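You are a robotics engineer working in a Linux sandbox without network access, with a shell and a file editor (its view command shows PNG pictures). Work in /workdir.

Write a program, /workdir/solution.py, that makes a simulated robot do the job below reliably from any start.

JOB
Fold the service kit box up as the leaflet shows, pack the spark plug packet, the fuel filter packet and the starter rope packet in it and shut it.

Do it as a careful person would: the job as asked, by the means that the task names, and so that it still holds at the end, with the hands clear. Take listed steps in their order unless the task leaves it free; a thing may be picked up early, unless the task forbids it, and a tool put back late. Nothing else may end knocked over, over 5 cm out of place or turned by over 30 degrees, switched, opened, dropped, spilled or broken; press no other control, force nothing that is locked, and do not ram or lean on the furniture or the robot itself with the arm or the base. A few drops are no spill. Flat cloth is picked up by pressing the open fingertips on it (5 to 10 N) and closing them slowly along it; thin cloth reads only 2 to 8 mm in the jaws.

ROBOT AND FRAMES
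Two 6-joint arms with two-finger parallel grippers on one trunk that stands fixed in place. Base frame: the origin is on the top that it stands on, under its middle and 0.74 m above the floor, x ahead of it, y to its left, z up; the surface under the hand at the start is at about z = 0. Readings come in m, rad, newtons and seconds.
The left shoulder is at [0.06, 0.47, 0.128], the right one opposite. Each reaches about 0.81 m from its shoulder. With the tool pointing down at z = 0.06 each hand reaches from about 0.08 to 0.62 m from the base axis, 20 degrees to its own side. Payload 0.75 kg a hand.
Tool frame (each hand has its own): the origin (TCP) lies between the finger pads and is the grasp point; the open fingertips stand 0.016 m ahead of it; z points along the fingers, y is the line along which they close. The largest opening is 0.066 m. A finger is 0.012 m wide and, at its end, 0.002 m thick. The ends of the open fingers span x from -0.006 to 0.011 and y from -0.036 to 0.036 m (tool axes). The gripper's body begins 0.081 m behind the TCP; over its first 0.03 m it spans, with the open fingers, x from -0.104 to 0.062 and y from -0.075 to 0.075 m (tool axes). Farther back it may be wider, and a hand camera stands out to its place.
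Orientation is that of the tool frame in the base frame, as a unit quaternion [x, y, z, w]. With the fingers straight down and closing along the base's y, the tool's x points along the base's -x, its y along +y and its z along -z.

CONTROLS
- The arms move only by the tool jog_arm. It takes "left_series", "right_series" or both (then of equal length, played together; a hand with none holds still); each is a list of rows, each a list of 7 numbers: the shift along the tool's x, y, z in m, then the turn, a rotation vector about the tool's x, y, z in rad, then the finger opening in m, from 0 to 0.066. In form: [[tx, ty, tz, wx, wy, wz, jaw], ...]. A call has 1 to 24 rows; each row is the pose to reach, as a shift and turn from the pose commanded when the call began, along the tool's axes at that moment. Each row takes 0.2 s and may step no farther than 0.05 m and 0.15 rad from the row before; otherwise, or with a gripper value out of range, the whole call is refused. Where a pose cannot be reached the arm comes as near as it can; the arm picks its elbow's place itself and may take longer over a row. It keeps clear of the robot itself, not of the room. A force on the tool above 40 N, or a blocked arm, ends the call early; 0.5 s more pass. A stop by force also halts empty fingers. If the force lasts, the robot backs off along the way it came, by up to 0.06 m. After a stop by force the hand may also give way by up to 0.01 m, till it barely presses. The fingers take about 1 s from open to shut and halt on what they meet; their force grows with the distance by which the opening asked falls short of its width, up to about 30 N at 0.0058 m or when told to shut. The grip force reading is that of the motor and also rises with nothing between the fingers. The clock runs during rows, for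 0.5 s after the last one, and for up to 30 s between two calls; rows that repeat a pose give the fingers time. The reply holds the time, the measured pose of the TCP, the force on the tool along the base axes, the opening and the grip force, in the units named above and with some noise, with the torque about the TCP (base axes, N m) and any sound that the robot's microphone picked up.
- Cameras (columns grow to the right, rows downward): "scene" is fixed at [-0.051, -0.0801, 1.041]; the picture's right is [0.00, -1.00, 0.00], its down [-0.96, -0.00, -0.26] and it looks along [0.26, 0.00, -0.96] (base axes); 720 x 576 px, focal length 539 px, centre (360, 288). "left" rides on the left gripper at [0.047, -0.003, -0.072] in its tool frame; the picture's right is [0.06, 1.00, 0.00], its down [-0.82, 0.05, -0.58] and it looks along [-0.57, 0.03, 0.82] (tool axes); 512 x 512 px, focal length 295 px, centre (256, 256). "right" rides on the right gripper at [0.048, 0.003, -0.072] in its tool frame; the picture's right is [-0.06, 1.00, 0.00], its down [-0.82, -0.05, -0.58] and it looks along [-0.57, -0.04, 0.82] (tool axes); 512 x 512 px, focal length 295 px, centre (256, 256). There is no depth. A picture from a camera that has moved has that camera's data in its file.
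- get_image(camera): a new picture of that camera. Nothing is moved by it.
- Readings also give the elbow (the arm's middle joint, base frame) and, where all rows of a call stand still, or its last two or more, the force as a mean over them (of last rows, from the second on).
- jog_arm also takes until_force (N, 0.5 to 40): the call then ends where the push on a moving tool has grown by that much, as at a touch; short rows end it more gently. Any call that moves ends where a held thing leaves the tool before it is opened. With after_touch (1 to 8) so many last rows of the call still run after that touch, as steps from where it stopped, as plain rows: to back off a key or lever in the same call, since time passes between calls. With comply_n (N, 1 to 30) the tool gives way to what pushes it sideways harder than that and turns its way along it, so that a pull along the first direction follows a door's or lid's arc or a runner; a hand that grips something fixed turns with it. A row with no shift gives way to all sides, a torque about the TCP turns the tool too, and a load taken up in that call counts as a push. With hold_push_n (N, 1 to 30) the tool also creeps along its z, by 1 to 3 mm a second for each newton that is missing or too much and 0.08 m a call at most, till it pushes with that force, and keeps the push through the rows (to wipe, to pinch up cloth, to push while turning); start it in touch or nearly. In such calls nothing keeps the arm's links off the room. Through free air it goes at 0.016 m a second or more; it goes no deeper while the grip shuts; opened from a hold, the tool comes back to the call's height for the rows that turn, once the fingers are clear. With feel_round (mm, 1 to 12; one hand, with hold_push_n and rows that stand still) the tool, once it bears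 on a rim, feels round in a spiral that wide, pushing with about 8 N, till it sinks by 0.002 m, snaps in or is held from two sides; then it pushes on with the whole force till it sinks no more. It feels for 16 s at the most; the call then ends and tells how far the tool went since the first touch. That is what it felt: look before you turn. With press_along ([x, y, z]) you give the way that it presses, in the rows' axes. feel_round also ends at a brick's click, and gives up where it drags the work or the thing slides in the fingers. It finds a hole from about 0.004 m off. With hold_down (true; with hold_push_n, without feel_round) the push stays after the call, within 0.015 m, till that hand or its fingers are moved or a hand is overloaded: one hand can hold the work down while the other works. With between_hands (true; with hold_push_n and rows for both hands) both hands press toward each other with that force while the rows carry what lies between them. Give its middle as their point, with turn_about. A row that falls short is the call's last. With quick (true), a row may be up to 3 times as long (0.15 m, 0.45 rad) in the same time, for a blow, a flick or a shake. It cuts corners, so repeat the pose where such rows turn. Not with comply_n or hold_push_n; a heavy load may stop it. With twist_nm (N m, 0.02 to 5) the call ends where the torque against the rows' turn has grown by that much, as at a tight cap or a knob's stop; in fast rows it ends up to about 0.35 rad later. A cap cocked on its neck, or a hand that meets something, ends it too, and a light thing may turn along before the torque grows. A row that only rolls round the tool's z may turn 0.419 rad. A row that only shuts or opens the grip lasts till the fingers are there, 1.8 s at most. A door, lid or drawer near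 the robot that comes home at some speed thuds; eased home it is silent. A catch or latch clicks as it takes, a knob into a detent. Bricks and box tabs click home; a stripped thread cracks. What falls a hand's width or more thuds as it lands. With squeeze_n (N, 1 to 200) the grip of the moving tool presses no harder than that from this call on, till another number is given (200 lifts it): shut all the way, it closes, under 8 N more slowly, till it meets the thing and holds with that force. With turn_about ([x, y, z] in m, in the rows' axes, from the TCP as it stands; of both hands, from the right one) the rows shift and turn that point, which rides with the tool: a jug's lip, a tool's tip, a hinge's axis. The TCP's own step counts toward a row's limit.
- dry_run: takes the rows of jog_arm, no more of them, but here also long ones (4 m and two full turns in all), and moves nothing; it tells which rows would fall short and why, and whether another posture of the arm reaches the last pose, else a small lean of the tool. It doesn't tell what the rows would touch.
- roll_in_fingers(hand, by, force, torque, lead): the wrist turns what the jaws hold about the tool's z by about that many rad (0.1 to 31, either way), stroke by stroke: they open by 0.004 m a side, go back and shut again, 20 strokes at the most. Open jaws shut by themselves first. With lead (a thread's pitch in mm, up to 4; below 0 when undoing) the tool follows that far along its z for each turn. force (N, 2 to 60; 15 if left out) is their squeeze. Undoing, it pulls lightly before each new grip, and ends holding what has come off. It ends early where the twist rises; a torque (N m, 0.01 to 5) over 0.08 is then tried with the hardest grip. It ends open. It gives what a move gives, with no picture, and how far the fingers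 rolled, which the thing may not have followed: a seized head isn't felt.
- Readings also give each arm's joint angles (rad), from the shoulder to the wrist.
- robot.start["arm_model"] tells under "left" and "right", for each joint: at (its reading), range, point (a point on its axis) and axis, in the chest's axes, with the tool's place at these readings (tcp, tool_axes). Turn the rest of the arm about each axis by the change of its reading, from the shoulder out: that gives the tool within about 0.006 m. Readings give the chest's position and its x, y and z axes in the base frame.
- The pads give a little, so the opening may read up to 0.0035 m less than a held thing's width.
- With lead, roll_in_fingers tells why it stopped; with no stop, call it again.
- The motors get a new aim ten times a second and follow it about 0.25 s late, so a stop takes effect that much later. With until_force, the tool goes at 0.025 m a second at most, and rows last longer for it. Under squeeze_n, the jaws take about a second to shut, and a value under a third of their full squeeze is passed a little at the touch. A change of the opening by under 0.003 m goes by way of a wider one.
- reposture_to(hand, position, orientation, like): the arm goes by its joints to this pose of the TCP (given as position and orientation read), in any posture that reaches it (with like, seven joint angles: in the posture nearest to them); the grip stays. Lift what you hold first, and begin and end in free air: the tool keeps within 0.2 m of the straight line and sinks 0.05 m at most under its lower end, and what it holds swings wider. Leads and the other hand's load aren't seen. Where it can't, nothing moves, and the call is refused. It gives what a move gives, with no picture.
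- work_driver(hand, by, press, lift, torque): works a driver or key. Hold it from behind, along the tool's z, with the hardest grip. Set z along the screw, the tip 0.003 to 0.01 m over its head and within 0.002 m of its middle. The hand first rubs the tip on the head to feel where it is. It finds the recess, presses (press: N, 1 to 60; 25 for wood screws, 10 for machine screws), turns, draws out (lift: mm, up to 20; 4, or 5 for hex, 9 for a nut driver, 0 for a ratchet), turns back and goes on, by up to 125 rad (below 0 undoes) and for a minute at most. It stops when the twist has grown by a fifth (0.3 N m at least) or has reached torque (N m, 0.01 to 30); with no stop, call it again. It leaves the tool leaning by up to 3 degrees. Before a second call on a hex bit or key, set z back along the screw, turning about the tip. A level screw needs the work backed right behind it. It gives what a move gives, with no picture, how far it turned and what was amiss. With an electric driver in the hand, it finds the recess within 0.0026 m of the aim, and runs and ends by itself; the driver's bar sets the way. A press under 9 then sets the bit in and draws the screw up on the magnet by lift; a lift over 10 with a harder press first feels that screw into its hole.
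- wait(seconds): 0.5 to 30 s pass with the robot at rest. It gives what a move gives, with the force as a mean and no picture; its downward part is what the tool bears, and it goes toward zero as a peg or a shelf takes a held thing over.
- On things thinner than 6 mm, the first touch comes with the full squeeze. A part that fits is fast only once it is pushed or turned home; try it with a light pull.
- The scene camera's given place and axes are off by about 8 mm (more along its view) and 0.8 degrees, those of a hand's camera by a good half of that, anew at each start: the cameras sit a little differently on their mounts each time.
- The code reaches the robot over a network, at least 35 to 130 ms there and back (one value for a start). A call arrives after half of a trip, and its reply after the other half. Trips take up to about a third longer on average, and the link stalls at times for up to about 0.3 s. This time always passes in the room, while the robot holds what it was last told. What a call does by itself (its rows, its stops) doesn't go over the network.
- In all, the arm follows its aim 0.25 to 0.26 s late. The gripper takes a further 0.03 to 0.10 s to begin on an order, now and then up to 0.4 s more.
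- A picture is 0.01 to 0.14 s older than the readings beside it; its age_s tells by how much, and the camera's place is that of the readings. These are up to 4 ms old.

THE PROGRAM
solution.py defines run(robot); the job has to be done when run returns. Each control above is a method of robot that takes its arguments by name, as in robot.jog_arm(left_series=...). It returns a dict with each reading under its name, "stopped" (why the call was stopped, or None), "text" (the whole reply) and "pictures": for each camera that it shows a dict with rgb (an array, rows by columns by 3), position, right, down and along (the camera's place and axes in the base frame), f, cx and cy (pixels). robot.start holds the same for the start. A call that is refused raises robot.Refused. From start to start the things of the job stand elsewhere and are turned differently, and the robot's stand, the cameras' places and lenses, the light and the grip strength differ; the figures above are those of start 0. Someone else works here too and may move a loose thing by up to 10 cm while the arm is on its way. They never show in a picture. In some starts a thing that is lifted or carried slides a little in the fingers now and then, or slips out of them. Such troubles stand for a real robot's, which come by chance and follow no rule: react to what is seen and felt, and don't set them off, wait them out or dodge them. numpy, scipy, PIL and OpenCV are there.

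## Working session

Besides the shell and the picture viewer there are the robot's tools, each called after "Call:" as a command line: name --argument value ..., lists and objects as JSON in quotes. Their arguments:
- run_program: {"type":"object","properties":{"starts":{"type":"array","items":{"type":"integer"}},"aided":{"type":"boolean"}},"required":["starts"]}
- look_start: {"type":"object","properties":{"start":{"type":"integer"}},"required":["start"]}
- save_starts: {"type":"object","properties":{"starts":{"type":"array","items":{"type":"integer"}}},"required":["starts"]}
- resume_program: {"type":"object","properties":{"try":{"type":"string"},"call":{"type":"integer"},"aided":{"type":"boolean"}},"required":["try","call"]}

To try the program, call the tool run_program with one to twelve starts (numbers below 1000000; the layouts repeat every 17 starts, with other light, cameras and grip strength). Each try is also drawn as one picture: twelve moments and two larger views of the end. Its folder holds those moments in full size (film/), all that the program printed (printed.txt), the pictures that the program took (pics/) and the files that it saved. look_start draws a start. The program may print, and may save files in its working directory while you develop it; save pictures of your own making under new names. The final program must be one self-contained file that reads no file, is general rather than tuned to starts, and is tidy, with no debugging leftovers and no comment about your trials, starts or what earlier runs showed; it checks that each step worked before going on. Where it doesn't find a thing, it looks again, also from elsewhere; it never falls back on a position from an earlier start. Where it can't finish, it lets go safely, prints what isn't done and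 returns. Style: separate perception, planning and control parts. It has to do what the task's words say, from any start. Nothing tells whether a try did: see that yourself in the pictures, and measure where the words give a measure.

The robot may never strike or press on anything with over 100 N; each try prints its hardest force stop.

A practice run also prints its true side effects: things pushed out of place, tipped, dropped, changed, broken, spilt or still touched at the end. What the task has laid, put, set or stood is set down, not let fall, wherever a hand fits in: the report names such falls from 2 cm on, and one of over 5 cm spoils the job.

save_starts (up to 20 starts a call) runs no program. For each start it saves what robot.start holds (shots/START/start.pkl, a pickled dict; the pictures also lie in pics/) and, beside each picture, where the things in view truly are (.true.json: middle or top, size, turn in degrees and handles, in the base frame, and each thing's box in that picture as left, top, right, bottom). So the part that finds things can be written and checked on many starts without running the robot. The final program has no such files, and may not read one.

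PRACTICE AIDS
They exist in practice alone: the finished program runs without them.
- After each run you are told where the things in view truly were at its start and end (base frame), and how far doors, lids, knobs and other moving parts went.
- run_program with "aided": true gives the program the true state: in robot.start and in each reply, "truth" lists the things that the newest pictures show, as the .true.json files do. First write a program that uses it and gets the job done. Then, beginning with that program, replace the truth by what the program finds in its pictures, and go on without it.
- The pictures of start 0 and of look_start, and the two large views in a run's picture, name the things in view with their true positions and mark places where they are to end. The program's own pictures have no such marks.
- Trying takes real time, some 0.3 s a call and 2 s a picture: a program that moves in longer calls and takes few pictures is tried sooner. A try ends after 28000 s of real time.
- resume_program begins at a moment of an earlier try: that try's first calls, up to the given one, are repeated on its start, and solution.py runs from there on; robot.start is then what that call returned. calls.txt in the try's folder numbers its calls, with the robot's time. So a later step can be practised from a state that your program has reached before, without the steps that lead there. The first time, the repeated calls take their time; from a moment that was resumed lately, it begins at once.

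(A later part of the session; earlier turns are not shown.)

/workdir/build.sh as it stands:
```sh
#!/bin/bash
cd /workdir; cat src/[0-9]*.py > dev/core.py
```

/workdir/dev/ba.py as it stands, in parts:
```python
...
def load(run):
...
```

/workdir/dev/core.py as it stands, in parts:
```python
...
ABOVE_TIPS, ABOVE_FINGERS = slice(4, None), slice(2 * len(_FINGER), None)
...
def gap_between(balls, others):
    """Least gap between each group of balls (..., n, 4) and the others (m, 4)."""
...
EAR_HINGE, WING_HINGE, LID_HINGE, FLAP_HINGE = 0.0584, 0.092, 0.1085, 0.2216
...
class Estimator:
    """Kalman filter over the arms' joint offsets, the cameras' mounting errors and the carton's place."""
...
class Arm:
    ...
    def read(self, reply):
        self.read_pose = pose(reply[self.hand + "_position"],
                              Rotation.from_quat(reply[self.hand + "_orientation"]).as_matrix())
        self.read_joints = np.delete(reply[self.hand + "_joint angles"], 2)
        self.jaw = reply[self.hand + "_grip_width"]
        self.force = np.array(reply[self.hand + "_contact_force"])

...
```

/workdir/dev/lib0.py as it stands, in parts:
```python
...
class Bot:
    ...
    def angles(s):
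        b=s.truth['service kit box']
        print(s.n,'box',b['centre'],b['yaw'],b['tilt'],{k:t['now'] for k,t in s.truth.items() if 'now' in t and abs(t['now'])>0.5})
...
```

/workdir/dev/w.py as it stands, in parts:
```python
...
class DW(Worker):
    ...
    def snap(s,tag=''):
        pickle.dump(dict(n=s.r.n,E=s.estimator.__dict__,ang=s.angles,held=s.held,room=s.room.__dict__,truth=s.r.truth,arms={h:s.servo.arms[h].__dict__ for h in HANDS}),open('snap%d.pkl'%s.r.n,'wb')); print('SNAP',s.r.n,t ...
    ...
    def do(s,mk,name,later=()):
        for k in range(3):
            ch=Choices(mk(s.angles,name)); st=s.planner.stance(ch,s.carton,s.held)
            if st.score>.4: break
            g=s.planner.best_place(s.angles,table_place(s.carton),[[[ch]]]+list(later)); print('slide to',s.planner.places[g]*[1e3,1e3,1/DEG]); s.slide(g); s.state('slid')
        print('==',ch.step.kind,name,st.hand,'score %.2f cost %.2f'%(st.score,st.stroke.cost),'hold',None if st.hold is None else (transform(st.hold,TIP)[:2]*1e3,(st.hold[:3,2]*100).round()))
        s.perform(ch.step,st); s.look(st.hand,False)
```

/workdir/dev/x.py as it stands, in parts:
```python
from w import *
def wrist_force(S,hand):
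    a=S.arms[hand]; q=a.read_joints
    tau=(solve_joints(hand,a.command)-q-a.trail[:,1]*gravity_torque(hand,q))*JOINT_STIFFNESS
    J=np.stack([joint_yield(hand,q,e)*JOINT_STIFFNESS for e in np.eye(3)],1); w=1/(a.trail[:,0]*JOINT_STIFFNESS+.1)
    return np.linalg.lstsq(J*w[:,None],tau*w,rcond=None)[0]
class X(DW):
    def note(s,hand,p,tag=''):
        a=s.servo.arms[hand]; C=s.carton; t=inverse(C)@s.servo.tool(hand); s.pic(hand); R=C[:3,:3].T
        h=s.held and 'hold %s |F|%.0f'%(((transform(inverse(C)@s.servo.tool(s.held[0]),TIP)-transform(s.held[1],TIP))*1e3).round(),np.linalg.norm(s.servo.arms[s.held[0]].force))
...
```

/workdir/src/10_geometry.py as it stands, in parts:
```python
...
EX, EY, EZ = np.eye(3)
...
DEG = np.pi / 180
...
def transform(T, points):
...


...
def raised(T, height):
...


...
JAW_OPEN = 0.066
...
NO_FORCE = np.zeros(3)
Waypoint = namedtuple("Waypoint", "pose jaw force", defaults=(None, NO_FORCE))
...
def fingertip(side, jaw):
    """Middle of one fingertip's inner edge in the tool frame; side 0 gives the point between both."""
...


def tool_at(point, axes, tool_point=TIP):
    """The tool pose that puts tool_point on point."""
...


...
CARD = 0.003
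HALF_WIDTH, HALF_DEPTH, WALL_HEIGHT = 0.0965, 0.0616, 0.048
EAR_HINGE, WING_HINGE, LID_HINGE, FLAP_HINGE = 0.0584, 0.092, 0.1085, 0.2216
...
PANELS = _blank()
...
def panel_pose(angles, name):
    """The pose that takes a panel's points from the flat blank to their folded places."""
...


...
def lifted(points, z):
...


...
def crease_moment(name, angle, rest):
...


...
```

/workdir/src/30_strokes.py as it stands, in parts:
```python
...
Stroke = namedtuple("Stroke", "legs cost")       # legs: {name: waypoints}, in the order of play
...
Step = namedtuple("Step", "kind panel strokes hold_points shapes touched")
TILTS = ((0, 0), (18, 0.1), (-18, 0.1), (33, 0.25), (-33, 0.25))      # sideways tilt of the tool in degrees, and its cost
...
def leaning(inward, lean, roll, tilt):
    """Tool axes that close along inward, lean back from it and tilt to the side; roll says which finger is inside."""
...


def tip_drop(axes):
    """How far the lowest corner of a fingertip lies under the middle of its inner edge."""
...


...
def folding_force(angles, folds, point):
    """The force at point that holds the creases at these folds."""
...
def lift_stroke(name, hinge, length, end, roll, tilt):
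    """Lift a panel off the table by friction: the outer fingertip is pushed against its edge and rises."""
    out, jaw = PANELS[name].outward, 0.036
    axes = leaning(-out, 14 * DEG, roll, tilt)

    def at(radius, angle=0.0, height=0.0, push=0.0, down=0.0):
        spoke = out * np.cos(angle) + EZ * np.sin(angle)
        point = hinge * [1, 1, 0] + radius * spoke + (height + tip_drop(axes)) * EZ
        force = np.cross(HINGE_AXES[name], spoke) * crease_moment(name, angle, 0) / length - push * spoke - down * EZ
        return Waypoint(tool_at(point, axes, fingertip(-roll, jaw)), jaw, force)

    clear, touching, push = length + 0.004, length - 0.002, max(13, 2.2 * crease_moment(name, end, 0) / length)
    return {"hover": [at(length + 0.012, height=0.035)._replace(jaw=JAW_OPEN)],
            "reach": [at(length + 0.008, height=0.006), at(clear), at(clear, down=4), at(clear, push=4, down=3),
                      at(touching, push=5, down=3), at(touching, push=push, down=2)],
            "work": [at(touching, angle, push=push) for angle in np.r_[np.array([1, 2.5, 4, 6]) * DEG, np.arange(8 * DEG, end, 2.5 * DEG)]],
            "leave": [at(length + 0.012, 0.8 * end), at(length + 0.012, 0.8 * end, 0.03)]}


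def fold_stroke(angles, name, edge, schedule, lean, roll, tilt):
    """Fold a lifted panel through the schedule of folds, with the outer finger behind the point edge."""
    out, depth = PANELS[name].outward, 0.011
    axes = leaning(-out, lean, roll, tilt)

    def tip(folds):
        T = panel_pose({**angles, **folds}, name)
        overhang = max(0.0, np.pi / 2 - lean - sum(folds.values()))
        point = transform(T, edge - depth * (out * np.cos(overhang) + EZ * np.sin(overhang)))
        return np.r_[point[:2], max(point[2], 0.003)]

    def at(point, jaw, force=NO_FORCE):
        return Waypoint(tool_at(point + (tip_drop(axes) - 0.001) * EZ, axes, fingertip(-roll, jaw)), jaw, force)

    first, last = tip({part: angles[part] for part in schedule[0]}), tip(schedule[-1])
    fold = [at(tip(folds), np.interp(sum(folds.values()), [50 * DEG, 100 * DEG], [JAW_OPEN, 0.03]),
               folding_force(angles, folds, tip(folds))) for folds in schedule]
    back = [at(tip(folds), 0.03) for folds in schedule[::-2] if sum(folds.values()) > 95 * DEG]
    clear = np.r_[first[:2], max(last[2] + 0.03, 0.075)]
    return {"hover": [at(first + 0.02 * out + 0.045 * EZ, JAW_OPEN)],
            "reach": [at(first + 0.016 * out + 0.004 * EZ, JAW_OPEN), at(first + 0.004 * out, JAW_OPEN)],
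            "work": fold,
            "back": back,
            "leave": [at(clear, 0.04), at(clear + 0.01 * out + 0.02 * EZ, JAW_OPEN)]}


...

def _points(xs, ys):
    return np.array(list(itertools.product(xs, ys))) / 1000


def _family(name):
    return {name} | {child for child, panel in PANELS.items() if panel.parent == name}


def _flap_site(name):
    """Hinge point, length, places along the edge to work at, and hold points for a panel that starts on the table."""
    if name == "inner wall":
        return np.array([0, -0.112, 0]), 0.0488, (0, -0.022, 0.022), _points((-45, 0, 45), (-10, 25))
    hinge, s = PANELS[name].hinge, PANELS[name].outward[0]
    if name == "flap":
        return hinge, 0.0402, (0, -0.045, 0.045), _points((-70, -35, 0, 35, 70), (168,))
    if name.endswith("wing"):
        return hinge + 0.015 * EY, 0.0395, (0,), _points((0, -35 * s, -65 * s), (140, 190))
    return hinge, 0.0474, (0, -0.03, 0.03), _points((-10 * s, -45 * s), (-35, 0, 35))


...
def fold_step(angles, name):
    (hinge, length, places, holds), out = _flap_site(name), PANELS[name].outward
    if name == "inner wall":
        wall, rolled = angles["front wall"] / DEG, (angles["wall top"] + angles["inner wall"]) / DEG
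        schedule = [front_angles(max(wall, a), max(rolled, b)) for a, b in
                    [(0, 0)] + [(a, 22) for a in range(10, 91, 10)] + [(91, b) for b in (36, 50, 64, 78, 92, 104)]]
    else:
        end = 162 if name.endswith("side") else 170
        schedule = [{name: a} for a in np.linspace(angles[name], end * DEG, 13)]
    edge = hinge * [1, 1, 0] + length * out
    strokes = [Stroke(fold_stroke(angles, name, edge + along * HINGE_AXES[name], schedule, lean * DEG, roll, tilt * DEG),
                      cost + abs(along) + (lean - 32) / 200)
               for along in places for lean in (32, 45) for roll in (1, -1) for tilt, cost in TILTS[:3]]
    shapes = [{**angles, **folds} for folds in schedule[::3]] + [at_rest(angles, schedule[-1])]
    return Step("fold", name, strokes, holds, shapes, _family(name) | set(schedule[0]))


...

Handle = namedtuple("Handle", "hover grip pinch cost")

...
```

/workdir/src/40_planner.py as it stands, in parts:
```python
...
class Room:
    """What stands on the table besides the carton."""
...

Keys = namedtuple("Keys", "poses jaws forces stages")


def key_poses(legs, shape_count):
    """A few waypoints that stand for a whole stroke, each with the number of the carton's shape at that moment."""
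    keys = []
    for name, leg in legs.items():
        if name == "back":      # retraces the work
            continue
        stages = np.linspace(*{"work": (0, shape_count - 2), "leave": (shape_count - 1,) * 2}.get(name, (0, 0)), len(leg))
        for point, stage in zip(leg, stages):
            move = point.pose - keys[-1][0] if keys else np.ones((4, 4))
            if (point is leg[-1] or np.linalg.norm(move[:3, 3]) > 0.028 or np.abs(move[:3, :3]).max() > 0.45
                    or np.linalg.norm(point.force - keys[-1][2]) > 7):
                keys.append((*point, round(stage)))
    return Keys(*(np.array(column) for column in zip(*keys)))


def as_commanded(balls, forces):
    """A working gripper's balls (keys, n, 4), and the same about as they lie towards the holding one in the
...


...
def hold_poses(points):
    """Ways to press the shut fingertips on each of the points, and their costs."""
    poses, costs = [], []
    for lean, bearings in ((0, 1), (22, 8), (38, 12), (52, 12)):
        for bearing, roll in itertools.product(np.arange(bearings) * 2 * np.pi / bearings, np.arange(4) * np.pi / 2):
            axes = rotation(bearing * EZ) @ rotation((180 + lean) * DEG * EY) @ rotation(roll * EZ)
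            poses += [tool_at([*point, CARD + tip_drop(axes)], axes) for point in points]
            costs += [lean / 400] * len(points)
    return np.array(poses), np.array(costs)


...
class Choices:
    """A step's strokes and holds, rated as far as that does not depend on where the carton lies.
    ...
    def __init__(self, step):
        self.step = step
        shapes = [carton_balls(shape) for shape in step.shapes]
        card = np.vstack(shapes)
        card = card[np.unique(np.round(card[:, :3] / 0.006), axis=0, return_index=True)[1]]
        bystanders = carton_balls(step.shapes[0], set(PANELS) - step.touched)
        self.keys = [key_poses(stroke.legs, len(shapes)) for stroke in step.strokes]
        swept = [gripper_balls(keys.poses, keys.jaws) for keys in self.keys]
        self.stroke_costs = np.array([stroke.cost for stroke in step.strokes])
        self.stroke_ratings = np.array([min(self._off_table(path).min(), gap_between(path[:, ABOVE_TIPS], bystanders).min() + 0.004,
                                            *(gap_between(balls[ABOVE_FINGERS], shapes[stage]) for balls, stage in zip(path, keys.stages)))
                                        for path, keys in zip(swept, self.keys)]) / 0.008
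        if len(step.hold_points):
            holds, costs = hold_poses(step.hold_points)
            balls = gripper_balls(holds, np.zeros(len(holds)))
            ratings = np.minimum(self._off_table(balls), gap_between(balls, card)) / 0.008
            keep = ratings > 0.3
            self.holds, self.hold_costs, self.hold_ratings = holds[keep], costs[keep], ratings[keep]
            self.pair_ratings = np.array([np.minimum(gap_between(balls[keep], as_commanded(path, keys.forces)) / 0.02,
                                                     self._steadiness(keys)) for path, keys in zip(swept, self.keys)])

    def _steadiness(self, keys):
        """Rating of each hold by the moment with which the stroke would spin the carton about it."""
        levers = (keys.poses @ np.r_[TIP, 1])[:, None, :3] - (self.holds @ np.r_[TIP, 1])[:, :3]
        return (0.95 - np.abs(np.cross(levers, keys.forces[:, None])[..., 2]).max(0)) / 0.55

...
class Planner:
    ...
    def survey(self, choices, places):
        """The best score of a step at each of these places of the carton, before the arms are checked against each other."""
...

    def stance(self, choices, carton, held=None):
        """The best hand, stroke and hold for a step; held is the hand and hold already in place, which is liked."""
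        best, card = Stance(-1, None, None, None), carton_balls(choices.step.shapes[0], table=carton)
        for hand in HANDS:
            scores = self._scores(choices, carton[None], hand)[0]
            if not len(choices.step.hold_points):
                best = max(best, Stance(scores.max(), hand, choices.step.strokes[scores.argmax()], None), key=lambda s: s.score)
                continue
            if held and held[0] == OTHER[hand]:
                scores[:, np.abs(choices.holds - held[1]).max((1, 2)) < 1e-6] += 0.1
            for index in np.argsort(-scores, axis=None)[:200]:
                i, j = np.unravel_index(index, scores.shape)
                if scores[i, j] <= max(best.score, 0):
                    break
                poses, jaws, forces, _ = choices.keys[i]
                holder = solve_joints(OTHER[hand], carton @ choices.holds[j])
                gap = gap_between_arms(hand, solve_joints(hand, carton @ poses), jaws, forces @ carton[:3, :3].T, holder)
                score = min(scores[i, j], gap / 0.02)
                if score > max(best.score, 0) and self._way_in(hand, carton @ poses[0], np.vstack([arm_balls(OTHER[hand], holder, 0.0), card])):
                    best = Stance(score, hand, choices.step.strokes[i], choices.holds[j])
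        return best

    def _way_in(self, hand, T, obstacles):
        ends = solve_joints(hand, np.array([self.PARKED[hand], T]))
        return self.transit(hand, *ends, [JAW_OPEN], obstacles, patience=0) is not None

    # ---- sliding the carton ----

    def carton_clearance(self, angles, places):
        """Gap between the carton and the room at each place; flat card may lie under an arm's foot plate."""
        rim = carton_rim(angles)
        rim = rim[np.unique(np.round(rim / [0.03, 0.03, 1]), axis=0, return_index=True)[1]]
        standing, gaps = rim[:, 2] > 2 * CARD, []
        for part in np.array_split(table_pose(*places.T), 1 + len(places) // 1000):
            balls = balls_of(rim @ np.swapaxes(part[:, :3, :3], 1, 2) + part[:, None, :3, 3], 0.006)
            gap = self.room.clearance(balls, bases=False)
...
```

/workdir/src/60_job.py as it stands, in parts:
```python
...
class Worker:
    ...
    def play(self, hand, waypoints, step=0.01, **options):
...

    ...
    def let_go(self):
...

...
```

```bash
cd /workdir
python3 - <<'E'
p='src/30_strokes.py'; s=open(p).read()
s=s.replace('''    out, jaw = PANELS[name].outward, 0.036
''','''    out, (jaw, over) = PANELS[name].outward, (JAW_OPEN, 0.06) if name == "back wall" else (0.036, 0.035)
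''')
s=s.replace("at(length + 0.012, height=0.035)._replace","at(length + 0.012, height=over)._replace")
s=s.replace("max(13, 2.2 * crease_moment(name, end, 0) / length)","9 if name == \"back wall\" else max(13, 2.2 * crease_moment(name, end, 0) / length)")
s=s.replace('''def fold_stroke(angles, name, edge, schedule, lean, roll, tilt):
    """Fold a lifted panel through the schedule of folds, with the outer finger behind the point edge."""
    out, depth = PANELS[name].outward, 0.011
    axes = leaning(-out, lean, roll, tilt)

    def tip(folds):
        T = panel_pose({**angles, **folds}, name)
        overhang = max(0.0, np.pi / 2 - lean - sum(folds.values()))
        point = transform(T, edge - depth * (out * np.cos(overhang) + EZ * np.sin(overhang)))
        return np.r_[point[:2], max(point[2], 0.003)]
''','''def behind(angles, folds, name, edge, depth, lean):
    """Where a leaning fingertip is that bears on a panel's outer face, that deep below the point edge."""
    overhang = max(0.0, np.pi / 2 - lean - sum(folds.values()))
    point = edge - depth * (PANELS[name].outward * np.cos(overhang) + EZ * np.sin(overhang))
    point = transform(panel_pose({**angles, **folds}, name), point)
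    return np.r_[point[:2], max(point[2], 0.003)]


def fold_stroke(angles, name, edge, schedule, lean, roll, tilt):
    """Fold a lifted panel through the schedule of folds, with the outer finger behind the point edge."""
    out, (depth, narrow) = PANELS[name].outward, (0.022, JAW_OPEN) if name == "back wall" else (0.011, 0.03)
    axes = leaning(-out, lean, roll, tilt)

    def tip(folds):
        return behind(angles, folds, name, edge, depth, lean)
''')
s=s.replace("[JAW_OPEN, 0.03]),\n               folding_force","[JAW_OPEN, narrow]),\n               folding_force")
s=s.replace('''    back = [at(tip(folds), 0.03) for folds in schedule[::-2] if sum(folds.values()) > 95 * DEG]
    clear = np.r_[first[:2], max(last[2] + 0.03, 0.075)]
''','''    back = [at(tip(folds), narrow) for folds in schedule[::-2] if sum(folds.values()) > 0.56 * sum(schedule[-1].values())]
    clear = np.r_[first[:2], max(last[2] + 0.03, 0.075)]
''')
s=s.replace('''"leave": [at(clear, 0.04), at(''','''"leave": [at(clear, max(narrow, 0.04)), at(''')
s=s.replace('''def _points(xs, ys):''','''def shut_stroke(angles, x, lean, roll, tilt):
    """Bring the lid over with the outer finger, tuck the flap in with the inner one, and press the lid down."""
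    edge, depth, axes = np.array([x, FLAP_HINGE, 0]), 0.043, leaning(-EY, lean, roll, tilt)

    def at(wall, lid, flap=None, away=0.0, press=0.0):
        folds = {"back wall": wall * DEG, "lid": lid * DEG}
        point, rise = behind(angles, folds, "lid", edge, depth, lean), (180 - wall - lid) * DEG - lean
        jaw = JAW_OPEN if flap is None else 0.002 + depth * (np.cos(rise) + np.sin(rise) / np.tan(flap * DEG - rise))
        force = folding_force(angles, {"lid": folds["lid"]} if wall >= 90 else {"back wall": folds["back wall"]}, point) - press * EZ
        return Waypoint(tool_at(point + away * EY + (tip_drop(axes) - 0.001) * EZ, axes, fingertip(-roll, jaw)), jaw, force)

    wall, lid = angles["back wall"] / DEG, angles["lid"] / DEG
    near, down = at(wall, lid, away=0.015), at(91, 89, 90, press=8)
    return {"hover": [Waypoint(raised(near.pose, 0.075), JAW_OPEN)],
            "reach": [near],
            "work": [at(a, lid) for a in np.linspace(wall, 91, 6)] + [at(91, a) for a in np.linspace(lid, max(lid, 44), 6)[1:]],
            "tuck": [at(92, 52), at(92, 58, 88), at(92, 61, 105), at(92, 64, 118), at(92, 70, 118), at(92, 76, 110), at(91, 82, 90), down],
            "leave": [down._replace(force=NO_FORCE), Waypoint(raised(down.pose, 0.05), JAW_OPEN)]}


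def _points(xs, ys):''')
s=s.replace('''    if name == "flap":
        return hinge, 0.0402''','''    if name == "back wall":
        return hinge, FLAP_HINGE + CARD / 2 - HALF_DEPTH, (0, -0.04, 0.04), _points((-45, 0, 45), (-15, 20))
    if name == "flap":
        return hinge, 0.0402''')
s=s.replace('''    return {name} | {child for child, panel in PANELS.items() if panel.parent == name}''','''    return {name}.union(*(_family(child) for child, panel in PANELS.items() if panel.parent == name))''')
s=s.replace('''        end = 162 if name.endswith("side") else 170
''','''        end = 162 if name.endswith("side") else 93 if name == "back wall" else 170
''')
s=s.replace('''Handle = namedtuple''','''def shut_step(angles, name):
    strokes = [Stroke(shut_stroke(angles, x, lean * DEG, roll, tilt * DEG), cost + abs(x) + abs(lean) / 150)
               for x in (0, -0.03, 0.03) for lean in (0, -15) for roll in (1, -1) for tilt, cost in TILTS[:3]]
    shapes = [angles] + [{**angles, "back wall": 90 * DEG, "lid": max(a * DEG, angles["lid"])} for a in (0, 44, 90)]
    return Step("shut", name, strokes, lifted(_points((-30, 0, 30), (-58,)), RIM), shapes, _family("back wall"))


Handle = namedtuple''')
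s=s.replace('''    return np.array(list(itertools.product(xs, ys))) / 1000''','''    """A grid of points on the card as it lies on the table, from mm."""
    return lifted(np.array(list(itertools.product(xs, ys))) / 1000, CARD)''')
s=s.replace("lifted(_points((-30, 0, 30), (-58,)), RIM)","_points((-30, 0, 30), (-58,)) + (RIM - CARD) * EZ")
open(p,'w').write(s)
p='src/10_geometry.py'; s=open(p).read()
s=s.replace("HALF_WIDTH, HALF_DEPTH, WALL_HEIGHT = 0.0965, 0.0616, 0.048","HALF_WIDTH, HALF_DEPTH, RIM = 0.0965, 0.0616, 0.050")
open(p,'w').write(s)
p='src/40_planner.py'; s=open(p).read()
s=s.replace("poses += [tool_at([*point, CARD + tip_drop(axes)], axes) for point in points]","poses += [tool_at(point + tip_drop(axes) * EZ, axes) for point in points]")
s=s.replace('''{"work": (0, shape_count - 2), "leave": (shape_count - 1,) * 2}.get(name, (0, 0))''','''{"work": (0, last - 1), "tuck": (last - 1, last), "leave": (last, last)}.get(name, (0, 0))''')
s=s.replace("def key_poses(legs, shape_count):","def key_poses(legs, last):").replace("key_poses(stroke.legs, len(shapes))","key_poses(stroke.legs, len(shapes) - 1)")
open(p,'w').write(s)
E
grep -n WALL_HEIGHT src/*; ./build.sh; cat > /tmp/t.py <<'E'
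import sys; sys.path.insert(0,'/workdir/dev')
from h import *
rng=np.random.default_rng(0)
st=pickle.load(open('/workdir/runs/052_start4/snap396.pkl','rb'))
E=Estimator(); E.__dict__.update(st['E']); R=Room(); R.__dict__.update(st['room']); P=Planner(R,E)
for f,n,a in ((lift_step,'back wall',{}),(fold_step,'back wall',{'back wall':.26}),(shut_step,'lid',{'back wall':.8})):
    ch=Choices(f({**st['ang'],'flap':1.55,**a},n)); print(ch.stroke_ratings,len(ch.holds)); 
    if len(ch.holds):
        print(ch.pair_ratings.max(1)); s=P.stance(ch,E.carton,st['held']); print(s.score,s.hand)
        t=time.time(); sc=P.survey(ch,P.places[rng.integers(len(P.places),size=300)]); print(np.sort(sc)[-100::6].round(2).tolist(),time.time()-t)
for k,L in ch.step.strokes[0].legs.items():
    for p in L: print(k,transform(p.pose,fingertip(-1,p.jaw))*1e3,round(p.jaw*1e3),p.force)
E
python3 /tmp/t.py
```

```text
[ 2.4  1.9  1.1  0.4 -0.5  2.4  1.1  1.9 -0.5  0.4  2.4  1.9  1.2  2.  -0.5  2.4  2.1  1.9  1.9 -0.2  2.4  1.9  2.1 -0.2  1.9  2.4  1.2  1.9 -0.5  2. ] 193
[1.7 1.7 1.7 1.7 1.7 1.7 1.7 1.7 1.7 1.7 1.6 1.7 1.6 1.7 1.6 1.6 1.7 1.6 1.7 1.6 1.6 1.6 1.7 1.6 1.7 1.6 1.6 1.7 1.6 1.7]
0.86 left
[0.9, 0.92, 0.92, 0.94, 0.94, 0.96, 0.96, 0.96, 0.98, 0.98, 0.98, 0.98, 1.0, 1.0, 1.0, 1.0, 1.0] 1.4844443798065186
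[2.  3.2 0.6 2.  0.6 3.2 3.2 4.1 2.2 3.2 2.2 4.1 2.  3.1 0.5 2.1 2.5 2.5 3.1 4.1 2.2 3.2 3.5 4.1 2.1 2.5 2.5 2.  0.5 3.1 3.2 4.1 3.5 3.1 2.2 4.1] 25
[1.7 1.7 1.7 1.7 1.7 1.7 1.7 1.7 1.7 1.7 1.7 1.7 1.7 1.7 1.7 1.7 1.7 1.7 1.7 1.7 1.7 1.7 1.7 1.7 1.7 1.7 1.7 1.7 1.7 1.7 1.7 1.7 1.7 1.7 1.7 1.7]
0.7603141568838326 left
[0.46, 0.49, 0.51, 0.55, 0.57, 0.59, 0.65, 0.66, 0.67, 0.67, 0.7, 0.71, 0.76, 0.79, 0.84, 0.86, 0.9] 1.4266293048858643
[-0.7  0.2 -2.  -0.7 -2.   0.2 -2.3 -1.2 -1.8 -2.3 -1.8 -1.2 -0.6  0.2 -1.9 -0.7 -0.4 -0.8 -2.2 -1.2 -2.  -2.3 -1.5 -2.1 -0.7 -0.8 -0.4 -0.6 -1.9  0.2 -2.3 -2.1 -1.6 -2.2 -2.  -1.2] 0
hover [  0.  189.  146.4] 66 [0. 0. 0.]
reach [  0.  189.   71.4] 66 [-0.  0.  0.]
work [  0.  174.   71.4] 66 [-0.  0.  0.]
work [  0.  154.7  87.6] 66 [ 0.  -0.4  0.4]
work [  0.  133.2 100.6] 66 [ 0.  -0.9  0.6]
work [  0.  109.8 110.1] 66 [ 0.  -1.5  0.7]
work [  0.   85.2 115.8] 66 [ 0.  -2.2  0.5]
work [  0.   60.9 117.5] 66 [-0.  0.  0.]
work [  0.   50.2 116.7] 66 [ 0.  -1.9 -1. ]
work [  0.   39.8 114.3] 66 [ 0.  -2.9 -1.9]
work [  0.   29.8 110.3] 66 [ 0.  -2.6 -2.2]
work [  0.   20.6 104.8] 66 [ 0.  -2.3 -2.4]
work [ 0.  12.3 98. ] 66 [ 0.  -2.  -2.5]
tuck [ 0.   4.1 89.8] 66 [ 0.  -1.7 -2.7]
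tuck [ 0.   0.  83.7] 53 [ 0.  -1.5 -2.8]
tuck [ 0.  -1.8 80.5] 44 [ 0.  -1.4 -2.8]
tuck [ 0.  -3.5 77.3] 40 [ 0.  -1.3 -2.9]
tuck [ 0.  -6.2 70.5] 41 [ 0.  -1.1 -2.9]
tuck [ 0.  -8.3 63.4] 43 [ 0.  -0.9 -3. ]
tuck [ 0.  -8.6 57.4] 45 [ 0.  -0.7 -3.1]
tuck [ 0.  -9.3 48.9] 45 [  0.   -0.5 -11.2]
leave [ 0.  -9.3 48.9] 45 [0. 0. 0.]
leave [ 0.   1.2 98.9] 66 [0. 0. 0.]
```

```bash
cd /workdir && python3 - <<'E'
p='src/30_strokes.py'; s=open(p).read()
s=s.replace('''    edge, depth, axes = np.array([x, FLAP_HINGE, 0]), 0.043, leaning(-EY, lean, roll, tilt)
''','''    edge, axes = np.array([x, FLAP_HINGE, 0]), leaning(-EY, lean, roll, tilt)
''')
s=s.replace('''        folds = {"back wall": wall * DEG, "lid": lid * DEG}
        point, rise''','''        folds, depth = {"back wall": wall * DEG, "lid": lid * DEG}, np.interp(wall + lid, [50, 100], [0.02, 0.042])
        point, rise''')
s=s.replace('''        force = folding_force(angles, {"lid": folds["lid"]} if wall >= 90 else {"back wall": folds["back wall"]}, point) - press * EZ
''','''        force = (folding_force(angles, {"back wall": wall * DEG}, point) if lid <= angles["lid"] / DEG else
                 folding_force({**angles, "back wall": wall * DEG}, {"lid": lid * DEG}, point) - press * EZ)
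''')
s=s.replace('''    shapes = [angles] + [{**angles, "back wall": 90 * DEG, "lid": max(a * DEG, angles["lid"])} for a in (0, 44, 90)]
''','''    shapes = [angles, {**angles, "back wall": angles["back wall"] / 2 + 45 * DEG}]
    shapes += [{**angles, "back wall": 90 * DEG, "lid": max(a * DEG, angles["lid"])} for a in (0, 22, 44, 90)]
''')
open(p,'w').write(s)
p='src/40_planner.py'; s=open(p).read()
s=s.replace('''"tuck": (last - 1, last)''','''"tuck": (last, last)''')
s=s.replace('''Keys = namedtuple("Keys", "poses jaws forces stages")
''','''Keys = namedtuple("Keys", "poses jaws forces stages held")
''')
s=s.replace('''each with the number of the carton's shape at that moment."""
    keys = []
''','''each with the number of the carton's shape at that moment
    and whether the other hand is holding then."""
    keys, held = [], True
''')
s=s.replace('''            continue
        stages =''','''            continue
        held &= name != "tuck"
        stages =''')
s=s.replace("keys.append((*point, round(stage)))","keys.append((*point, round(stage), held))")
s=s.replace("card = np.vstack(shapes)\n","card = np.vstack(shapes[:-1])\n")
s=s.replace("gap_between(balls, card)) / 0.008","gap_between(balls[:, ABOVE_TIPS], card) + 0.002) / 0.008")
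s=s.replace("as_commanded(path, keys.forces))","as_commanded(path[keys.held], keys.forces[keys.held]))")
s=s.replace("keys.forces[:, None])[..., 2]).max(0)) / 0.55","keys.forces[:, None])[keys.held, :, 2]).max(0)) / 0.55")
s=s.replace("poses, jaws, forces, _ = choices.keys[i]","poses, jaws, forces = (part[choices.keys[i].held] for part in choices.keys[i][:3])")
open(p,'w').write(s)
p='src/60_job.py'; s=open(p).read()
s=s.replace('''    # ---- sliding the carton ----
''','''    def _shut(self, hand, legs):
        self.play(hand, legs["reach"])
        self.play(hand, legs["work"], onward=True)
        self.let_go()
        self.play(hand, legs["tuck"], 0.005, onward=True)
        self.note(hand, legs["tuck"][-1])
        self.play(hand, legs["leave"], onward=True)

    # ---- sliding the carton ----
''')
open(p,'w').write(s)
E
./build.sh; python3 /tmp/t.py | sed -n 9,14p
```

```text
[ 1.9  2.8  0.1  1.9  0.1  2.8  0.5  1.2 -1.4  0.5 -1.4  1.2  1.9  2.7  0.   1.9  1.1  1.6  0.5  1.3 -1.3  0.5 -0.1  0.4  1.9  1.6  1.1  1.9  0.   2.7  0.5  0.4 -0.1  0.5 -1.3  1.3] 122
[1.5 1.5 1.5 1.5 1.5 1.5 1.1 1.5 1.5 1.1 1.5 1.5 1.3 1.5 1.3 1.4 1.5 1.3 1.2 1.4 0.7 1.2 1.4 0.6 1.4 1.3 1.5 1.3 1.3 1.5 1.2 0.6 1.4 1.2 0.7 1.4]
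-1 None
[0.63, 0.67, 0.7, 0.73, 0.75, 0.78, 0.78, 0.81, 0.84, 0.86, 0.87, 0.87, 0.88, 0.88, 0.88, 0.88, 0.88] 1.1034517288208008
hover [  0.  189.  169.4] 66 [0. 0. 0.]
reach [  0.  189.   94.4] 66 [-0.  0.  0.]
```

```bash
cd /workdir && cat > solution.py <<'E'
import sys; sys.path.insert(0,'/workdir/dev')
from x import *
class Y(X):
    def _shut(s,hand,legs):
        s.snap('hover'); s.play(hand, legs["reach"])
        s.play(hand, legs["work"], onward=True); s.note(hand,legs['work'][-1])
        s.let_go(); s.note(hand,legs['work'][-1]); s.snap('free')
        for p in legs['tuck']:
            s.play(hand,[p],0.005,onward=True); s.note(hand,p)
        s.play(hand, legs["leave"], onward=True)
def run(robot):
    d=Y(robot,('052_start4',396)); s=d
    d.do(fold_step,'flap'); d.snap()
    d.do(lift_step,'back wall'); d.snap(); d.do(fold_step,'back wall'); d.snap()
    d.do(shut_step,'lid'); d.snap()
E
```

```text
(no output)
```

Call:
resume_program --try "052_start4" --call 396 --aided true

```text
start 4: the program ran to its end; ended at 932 s after 90 calls; force stops 0; side effects: none; picture: runs/053_start4/film.png
truly, at the start (base frame, m): service kit box middle [0.214, -0.144, 0.002], turned -38.0 degrees; spark plug packet middle [0.087, 0.098, 0.01], turned 172.0 degrees; service kit box inside top [0.215, -0.143, 0.003], turned -38.0 degrees; fuel filter packet middle [0.237, 0.162, 0.01], turned 120.0 degrees; starter rope packet middle [0.677, 0.152, 0.009], turned 20.0 degrees; service kit box right back ear middle [0.36, -0.153, 0.002], turned to 0.0 degrees (shut 90.0, open 0.0); service kit box right side middle [0.308, -0.219, 0.002], turned to 0.0 degrees (shut 90.0, open 0.0); box leaflet middle [0.549, -0.132, 0.133], turned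 -105.0 degrees; service kit box right lid wing middle [0.404, -0.081, 0.002], turned to 0.0 degrees (shut 90.0, open 0.0); service kit box lid flap middle [0.363, 0.044, 0.002], turned to 0.0 degrees (shut 90.0, open 0.0); service kit box right front ear middle [0.253, -0.287, 0.002], turned to -0.0 degrees (shut 90.0, open 0.0); service kit box back wall middle [0.267, -0.077, 0.002], turned to -0.0 degrees (shut 90.0, open 0.0); service kit box left lid wing middle [0.232, 0.055, 0.002], turned to 0.0 degrees (shut 90.0, open 0.0); service kit box lid middle [0.316, -0.015, 0.002], turned to -0.0 degrees (shut 90.0, open 0.0); service kit box front wall middle [0.16, -0.211, 0.002], turned to -0.0 degrees (shut 90.0, open 0.0); service kit box wall top middle [0.144, -0.232, 0.002], turned to -0.0 degrees (shut 90.0, open 0.0)
truly, at the end (base frame, m): service kit box middle [0.213, -0.031, 0.002], turned -151.0 degrees; spark plug packet middle [0.087, 0.098, 0.01], turned 172.0 degrees; service kit box inside top [0.214, -0.032, 0.003], turned -151.0 degrees; fuel filter packet middle [0.237, 0.162, 0.01], turned 120.0 degrees; starter rope packet middle [0.677, 0.152, 0.009], turned 20.0 degrees; service kit box wall top middle [0.184, 0.02, 0.049], turned to 90.2 degrees (shut 90.0, open 0.0); service kit box inner wall middle [0.186, 0.017, 0.025], turned to 88.9 degrees (shut 90.0, open 0.0); service kit box front wall middle [0.183, 0.023, 0.025], turned to 89.4 degrees (shut 90.0, open 0.0); service kit box right side middle [0.128, -0.078, 0.025], turned to 89.2 degrees (shut 90.0, open 0.0); service kit box left side middle [0.297, 0.017, 0.025], turned to 89.2 degrees (shut 90.0, open 0.0); service kit box right back ear middle [0.181, -0.119, 0.025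], turned to 82.3 degrees (shut 90.0, open 0.0); service kit box left back ear middle [0.304, -0.049, 0.025], turned to 84.3 degrees (shut 90.0, open 0.0); service kit box back wall middle [0.254, -0.105, 0.004], turned to 5.6 degrees (shut 90.0, open 0.0); service kit box right lid wing middle [0.199, -0.193, 0.062], turned to 91.2 degrees (shut 90.0, open 0.0); service kit box lid middle [0.284, -0.158, 0.049], turned to 43.5 degrees (shut 90.0, open 0.0); service kit box lid flap middle [0.295, -0.177, 0.103], turned to 92.3 degrees (shut 90.0, open 0.0)
truly, parts that move: service kit box right back ear turns from 90 (shut) to 0 (open) degrees: 0 at the start, 0 to 135.1 on the way, 82.3 at the end; service kit box right side turns from 90 (shut) to 0 (open) degrees: 0 at the start, 0 to 89.2 on the way, 89.2 at the end; service kit box right lid wing turns from 90 (shut) to 0 (open) degrees: 0 at the start, 0 to 106.1 on the way, 91.2 at the end; service kit box lid flap turns from 90 (shut) to 0 (open) degrees: 0 at the start, 0 to 172 on the way, 92.3 at the end; service kit box right front ear turns from 90 (shut) to 0 (open) degrees: -0 at the start, -0 to 89.6 on the way, 89.6 at the end; service kit box back wall turns from 90 (shut) to 0 (open) degrees: -0 at the start, -1.4 to 12.2 on the way, 5.6 at the end; service kit box left lid wing turns from 90 (shut) to 0 (open) degrees: 0 at the start, 0 to 105.6 on the way, 91.6 at the end; service kit box lid turns from 90 (shut) to 0 (open) degrees: -0 at the start, -0 to 95.2 on the way, 43.5 at the end
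l left score 0.77 cost 0.14 hold (array([-45.,  20.]), array([  0.,  62., -79.]))
   refit None
   refit None
434   err [-1.4 -5.5  0.8] f [ 1. -1. -4.] |F|20 w 66.1 hold [ 1. -0.  1.] |F|21 box [0.15, -0.165, 0.001] -54.0 0 RBE=73 RS=89 LF=92 LLW=92 lid=24 FW=89 WT=89 IW=90 LS=89 LBE=84
   refit None
436 look box [0.15, -0.165, 0.001] -54.0 0 RBE=73 RS=89 LF=92 LLW=92 lid=24 FW=89 WT=89 IW=90 LS=89 LBE=84
SNAP 436 
slide to [ 220.  -40. -150.]
453 slid box [0.215, -0.035, 0.002] -150.0 0 RBE=73 RS=89 RLW=91 RFE=90 lid=24 FW=89 WT=89 IW=90 LBE=84
== shut lid right score 0.78 cost 0.13 hold (array([-30., -58.]), array([ 53.,  31., -79.]))
   refit None
SNAP 462 hover
466   err [ 1.7 -4.4  0.6] f [-2. -3. -6.] |F|10 w 66.1 hold [-2. -5. -1.] |F|22 box [0.215, -0.034, 0.002] -150.0 0 RBE=82 RS=89 LF=92 BW=6 LLW=92 lid=46 FW=89 WT=90 IW=89 LS=89 LBE=84
468   err [ 1.2 -5.7  1.1] f [-1. -2. -5.] |F|9 w 66.1 None box [0.215, -0.034, 0.002] -150.0 0 RBE=82 RS=89 LF=92 BW=6 LLW=92 lid=46 FW=89 WT=90 IW=89 LS=89 LBE=84
SNAP 468 free
470   err [ 3.2 -3.5 -1.8] f [ 0. -1. -1.] |F|13 w 66.1 None box [0.215, -0.034, 0.002] -150.0 0 RBE=82 RS=89 LF=92 BW=6 LLW=92 lid=46 FW=89 WT=90 IW=89 LS=89 LBE=84
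472   err [ 2.2 -1.9 -2.7] f [-3. -1. -8.] |F|7 w 51.1 None box [0.215, -0.034, 0.002] -150.0 0 RBE=82 RS=89 LF=92 BW=6 LLW=92 lid=46 FW=89 WT=90 IW=89 LS=89 LBE=84
474   err [ 2.5 -0.7 -4.3] f [-2. -0. -5.] |F|5 w 43.6 None box [0.215, -0.034, 0.002] -150.0 0 RBE=82 RS=89 LF=92 BW=6 LLW=92 lid=46 FW=89 WT=90 IW=89 LS=89 LBE=84
476   err [ 1.4 -0.3 -3.4] f [-1.  1. -3.] |F|6 w 39.3 None box [0.215, -0.034, 0.002] -150.0 0 RBE=82 RS=89 LF=92 BW=6 LLW=92 lid=46 FW=89 WT=90 IW=89 LS=89 LBE=84
478   err [ 3.9 -0.7 -4.2] f [-1. -1. -6.] |F|5 w 39.3 None box [0.215, -0.034, 0.002] -150.0 0 RBE=82 RS=89 LF=92 BW=6 LLW=92 lid=46 FW=89 WT=90 IW=89 LS=89 LBE=84
480   err [ 3.9  0.8 -5.2] f [-2. -1. -4.] |F|5 w 41.8 None box [0.215, -0.034, 0.002] -150.0 0 RBE=82 RS=89 LF=92 BW=6 LLW=92 lid=46 FW=89 WT=90 IW=89 LS=89 LBE=84
482   err [ 4.7 -0.1 -4.4] f [-3. -1. -6.] |F|4 w 44.6 None box [0.215, -0.034, 0.002] -150.0 0 RBE=82 RS=89 LF=92 BW=6 LLW=92 lid=46 FW=89 WT=90 IW=89 LS=89 LBE=84
484   err [5.4 0.1 0.4] f [ -6.  -3. -19.] |F|19 w 44.2 None box [0.215, -0.034, 0.002] -150.0 0 RBE=82 RS=89 LF=92 BW=6 LLW=92 lid=45 FW=89 WT=90 IW=89 LS=89 LBE=84
   refit None
486 look box [0.213, -0.031, 0.002] -151.0 0 RBE=82 RS=89 LF=92 BW=6 LLW=92 lid=44 FW=89 WT=90 IW=89 LS=89 LBE=84
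SNAP 486
```

```bash
cd /workdir && head -18 runs/053_start4/printed.txt | cut -c1-190
```

```text
== fold flap left score 0.85 cost 0.15 hold (array([  0., 168.]), array([-53.,  31., -79.]))
   refit None
401   err [-6.3 -5.2 -0.2] f [  6.  -3. -15.] |F|24 w 28.2 hold [ 7. -3. -0.] |F|17 box [0.15, -0.163, 0.002] -54.0 0 RBE=73 RS=89 RLW=91 LF=172 LLW=92 WT=89 IW=90 LS=89 LBE=84
   refit None
403 look box [0.15, -0.164, 0.002] -54.0 0 RBE=73 RS=89 RLW=91 LF=92 LLW=92 WT=89 IW=90 LS=89 LBE=84
SNAP 403 
== lift back wall left score 0.86 cost 0.14 hold (array([ 0., 20.]), array([   0.,    0., -100.]))
   refit None
   refit None
415   err [0.5 0.5 0.6] f [  0. -10.  -4.] |F|20 w 66.1 hold [ 0. -1.  0.] |F|30 box [0.15, -0.164, 0.001] -54.0 0 RBE=73 RS=89 LF=92 LLW=92 FW=89 WT=89 IW=90 LS=89 LBE=84
417   err [ -3.1 -10.   -1.7] f [-5. -2.  5.] |F|7 w 66.1 hold [ 0. -1.  0.] |F|28 box [0.15, -0.164, 0.001] -54.0 0 RBE=73 RS=89 LF=94 BW=8 LLW=92 lid=43 FW=89 WT=89 IW=90 LS=89 LBE=84
   refit None
419 look box [0.15, -0.164, 0.001] -54.0 0 RBE=73 RS=89 RLW=91 LF=93 lid=15 FW=89 WT=89 IW=90 LS=89 LBE=84
SNAP 419 
== fold back wall left score 0.77 cost 0.14 hold (array([-45.,  20.]), array([  0.,  62., -79.]))
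   refit None
   refit None
434   err [-1.4 -5.5  0.8] f [ 1. -1. -4.] |F|20 w 66.1 hold [ 1. -0.  1.] |F|21 box [0.15, -0.165, 0.001] -54.0 0 RBE=73 RS=89 LF=92 LLW=92 lid=24 FW=89 WT=89 IW=90 LS=89 LBE=84
```

```bash
cd /workdir
python3 - <<'E'
p='src/30_strokes.py'; s=open(p).read()
s=s.replace('(JAW_OPEN, 0.06) if name == "back wall" else','(JAW_OPEN, 0.06) if name == "lid" else')
s=s.replace('9 if name == "back wall" else max','9 if name == "lid" else max')
s=s.replace('(0.022, JAW_OPEN) if name == "back wall" else','(0.026, JAW_OPEN) if name == "lid" else')
s=s.replace('''    if name == "back wall":
        return hinge, FLAP_HINGE + CARD / 2 - HALF_DEPTH,''','''    if name == "lid":
        return hinge, FLAP_HINGE + CARD / 2 - LID_HINGE,''')
s=s.replace('''    else:
        end = 162 if name.endswith("side") else 93 if name == "back wall" else 170
''','''    elif name == "lid":
        schedule = [{"back wall": wall, "lid": angles["lid"] + bend * DEG} for wall, bend in
                    zip(np.linspace(angles["back wall"], 92 * DEG, 13), [0] + [8] * 10 + [12, 20])]
    else:
        end = 162 if name.endswith("side") else 170
''')
s=s.replace('''"work": [at(a, lid) for a in np.linspace(wall, 91, 6)] + [at(91, a) for a in np.linspace(lid, max(lid, 44), 6)[1:]],''',
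'''"work": ([at(wall, lid)] + [at(a, lid + 6) for a in np.linspace(wall, 91, 6)[1:]]
                     + [at(91, a) for a in np.linspace(lid + 6, max(lid + 6, 44), 6)[1:]]),''')
s=s.replace('''if lid <= angles["lid"] / DEG else''','''if wall < 90 else''')
open(p,'w').write(s)
E
./build.sh; sed -i "s/('052_start4',396)/('053_start4',419)/; /fold_step,'flap'/d; s/d.do(lift_step,'back wall'); d.snap(); d.do(fold_step,'back wall')/d.do(fold_step,'lid')/" solution.py; tail -4 solution.py
```

```text
def run(robot):
    d=Y(robot,('053_start4',419)); s=d
    d.do(fold_step,'lid'); d.snap()
    d.do(shut_step,'lid'); d.snap()
```

Call:
resume_program --try "053_start4" --call 419 --aided true

```text
start 4: the program crashed; ended at 795 s after 0 calls; force stops 0; side effects: kit box is still touched; picture: runs/054_start4/film.png
truly, at the start (base frame, m): service kit box middle [0.214, -0.144, 0.002], turned -38.0 degrees; spark plug packet middle [0.087, 0.098, 0.01], turned 172.0 degrees; service kit box inside top [0.215, -0.143, 0.003], turned -38.0 degrees; fuel filter packet middle [0.237, 0.162, 0.01], turned 120.0 degrees; starter rope packet middle [0.677, 0.152, 0.009], turned 20.0 degrees; service kit box right back ear middle [0.36, -0.153, 0.002], turned to 0.0 degrees (shut 90.0, open 0.0); service kit box right side middle [0.308, -0.219, 0.002], turned to 0.0 degrees (shut 90.0, open 0.0); box leaflet middle [0.549, -0.132, 0.133], turned -105.0 degrees; service kit box right lid wing middle [0.404, -0.081, 0.002], turned to 0.0 degrees (shut 90.0, open 0.0); service kit box lid flap middle [0.363, 0.044, 0.002], turned to 0.0 degrees (shut 90.0, open 0.0); service kit box right front ear middle [0.253, -0.287, 0.002], turned to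 -0.0 degrees (shut 90.0, open 0.0); service kit box back wall middle [0.267, -0.077, 0.002], turned to -0.0 degrees (shut 90.0, open 0.0); service kit box left lid wing middle [0.232, 0.055, 0.002], turned to 0.0 degrees (shut 90.0, open 0.0); service kit box lid middle [0.316, -0.015, 0.002], turned to -0.0 degrees (shut 90.0, open 0.0); service kit box front wall middle [0.16, -0.211, 0.002], turned to -0.0 degrees (shut 90.0, open 0.0); service kit box wall top middle [0.144, -0.232, 0.002], turned to -0.0 degrees (shut 90.0, open 0.0)
truly, at the end (base frame, m): service kit box middle [0.15, -0.164, 0.001], turned -54.0 degrees; spark plug packet middle [0.087, 0.098, 0.01], turned 172.0 degrees; service kit box inside top [0.151, -0.163, 0.003], turned -54.0 degrees; fuel filter packet middle [0.237, 0.162, 0.01], turned 120.0 degrees; starter rope packet middle [0.677, 0.152, 0.009], turned 20.0 degrees; service kit box back wall middle [0.218, -0.114, 0.002], turned to 0.1 degrees (shut 90.0, open 0.0); service kit box inner wall middle [0.106, -0.197, 0.026], turned to 90.1 degrees (shut 90.0, open 0.0); service kit box left back ear middle [0.157, -0.071, 0.025], turned to 83.8 degrees (shut 90.0, open 0.0); service kit box right back ear middle [0.245, -0.183, 0.025], turned to 72.7 degrees (shut 90.0, open 0.0); service kit box wall top middle [0.103, -0.199, 0.049], turned to 89.1 degrees (shut 90.0, open 0.0); service kit box right side middle [0.207, -0.242, 0.025], turned to 89.1 degrees (shut 90.0, open 0.0); service kit box left side middle [0.092, -0.086, 0.025], turned to 89.1 degrees (shut 90.0, open 0.0); service kit box lid flap middle [0.32, -0.039, 0.049], turned to 92.7 degrees (shut 90.0, open 0.0); service kit box left lid wing middle [0.225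, 0.005, 0.034], turned to 91.5 degrees (shut 90.0, open 0.0); service kit box lid middle [0.281, -0.067, 0.016], turned to 15.1 degrees (shut 90.0, open 0.0); service kit box right lid wing middle [0.334, -0.142, 0.034], turned to 91.1 degrees (shut 90.0, open 0.0)
truly, parts that move: service kit box right back ear turns from 90 (shut) to 0 (open) degrees: 0 at the start, 0 to 72.7 on the way, 72.7 at the end; service kit box right side turns from 90 (shut) to 0 (open) degrees: 0 at the start, 0 to 89.1 on the way, 89.1 at the end; service kit box right lid wing turns from 90 (shut) to 0 (open) degrees: 0 at the start, 0 to 91.1 on the way, 91.1 at the end; service kit box lid flap turns from 90 (shut) to 0 (open) degrees: 0 at the start, 0 to 172 on the way, 92.7 at the end; service kit box right front ear turns from 90 (shut) to 0 (open) degrees: -0 at the start, -0 to -0 on the way, -0 at the end; service kit box back wall turns from 90 (shut) to 0 (open) degrees: -0 at the start, -0.1 to 8.4 on the way, 0.1 at the end; service kit box left lid wing turns from 90 (shut) to 0 (open) degrees: 0 at the start, 0 to 91.6 on the way, 91.5 at the end; service kit box lid turns from 90 (shut) to 0 (open) degrees: -0 at the start, -0 to 43.4 on the way, 15.1 at the end
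Traceback (most recent call last):
  File "solution.py", line 13, in run
    d.do(fold_step,'lid'); d.snap()
    ~~~~^^^^^^^^^^^^^^^^^
  File "/workdir/dev/w.py", line 42, in do
    g=s.planner.best_place(s.angles,table_place(s.carton),[[[ch]]]+list(later)); print('slide to',s.planner.places[g]*[1e3,1e3,1/DEG]); s.slide(g); s.state('slid')
  File "/workdir/dev/core.py", line 1161, in best_place
    scores[alive] = np.minimum(scores[alive], self.survey(choices, places[alive]))
                                              ~~~~~~~~~~~^^^^^^^^^^^^^^^^^^^^^^^^
  File "/workdir/dev/core.py", line 1058, in survey
    return np.concatenate([np.max([self._scores(choices, part, hand).max((1, 2)) for hand in HANDS], 0) for part in parts])
                                   ~~~~~~~~~~~~~~~~~~~~~~~~~~~~~~~~~~~~~^^^^^^^^
ValueError: zero-size array to reduction operation maximum which has no identity
```

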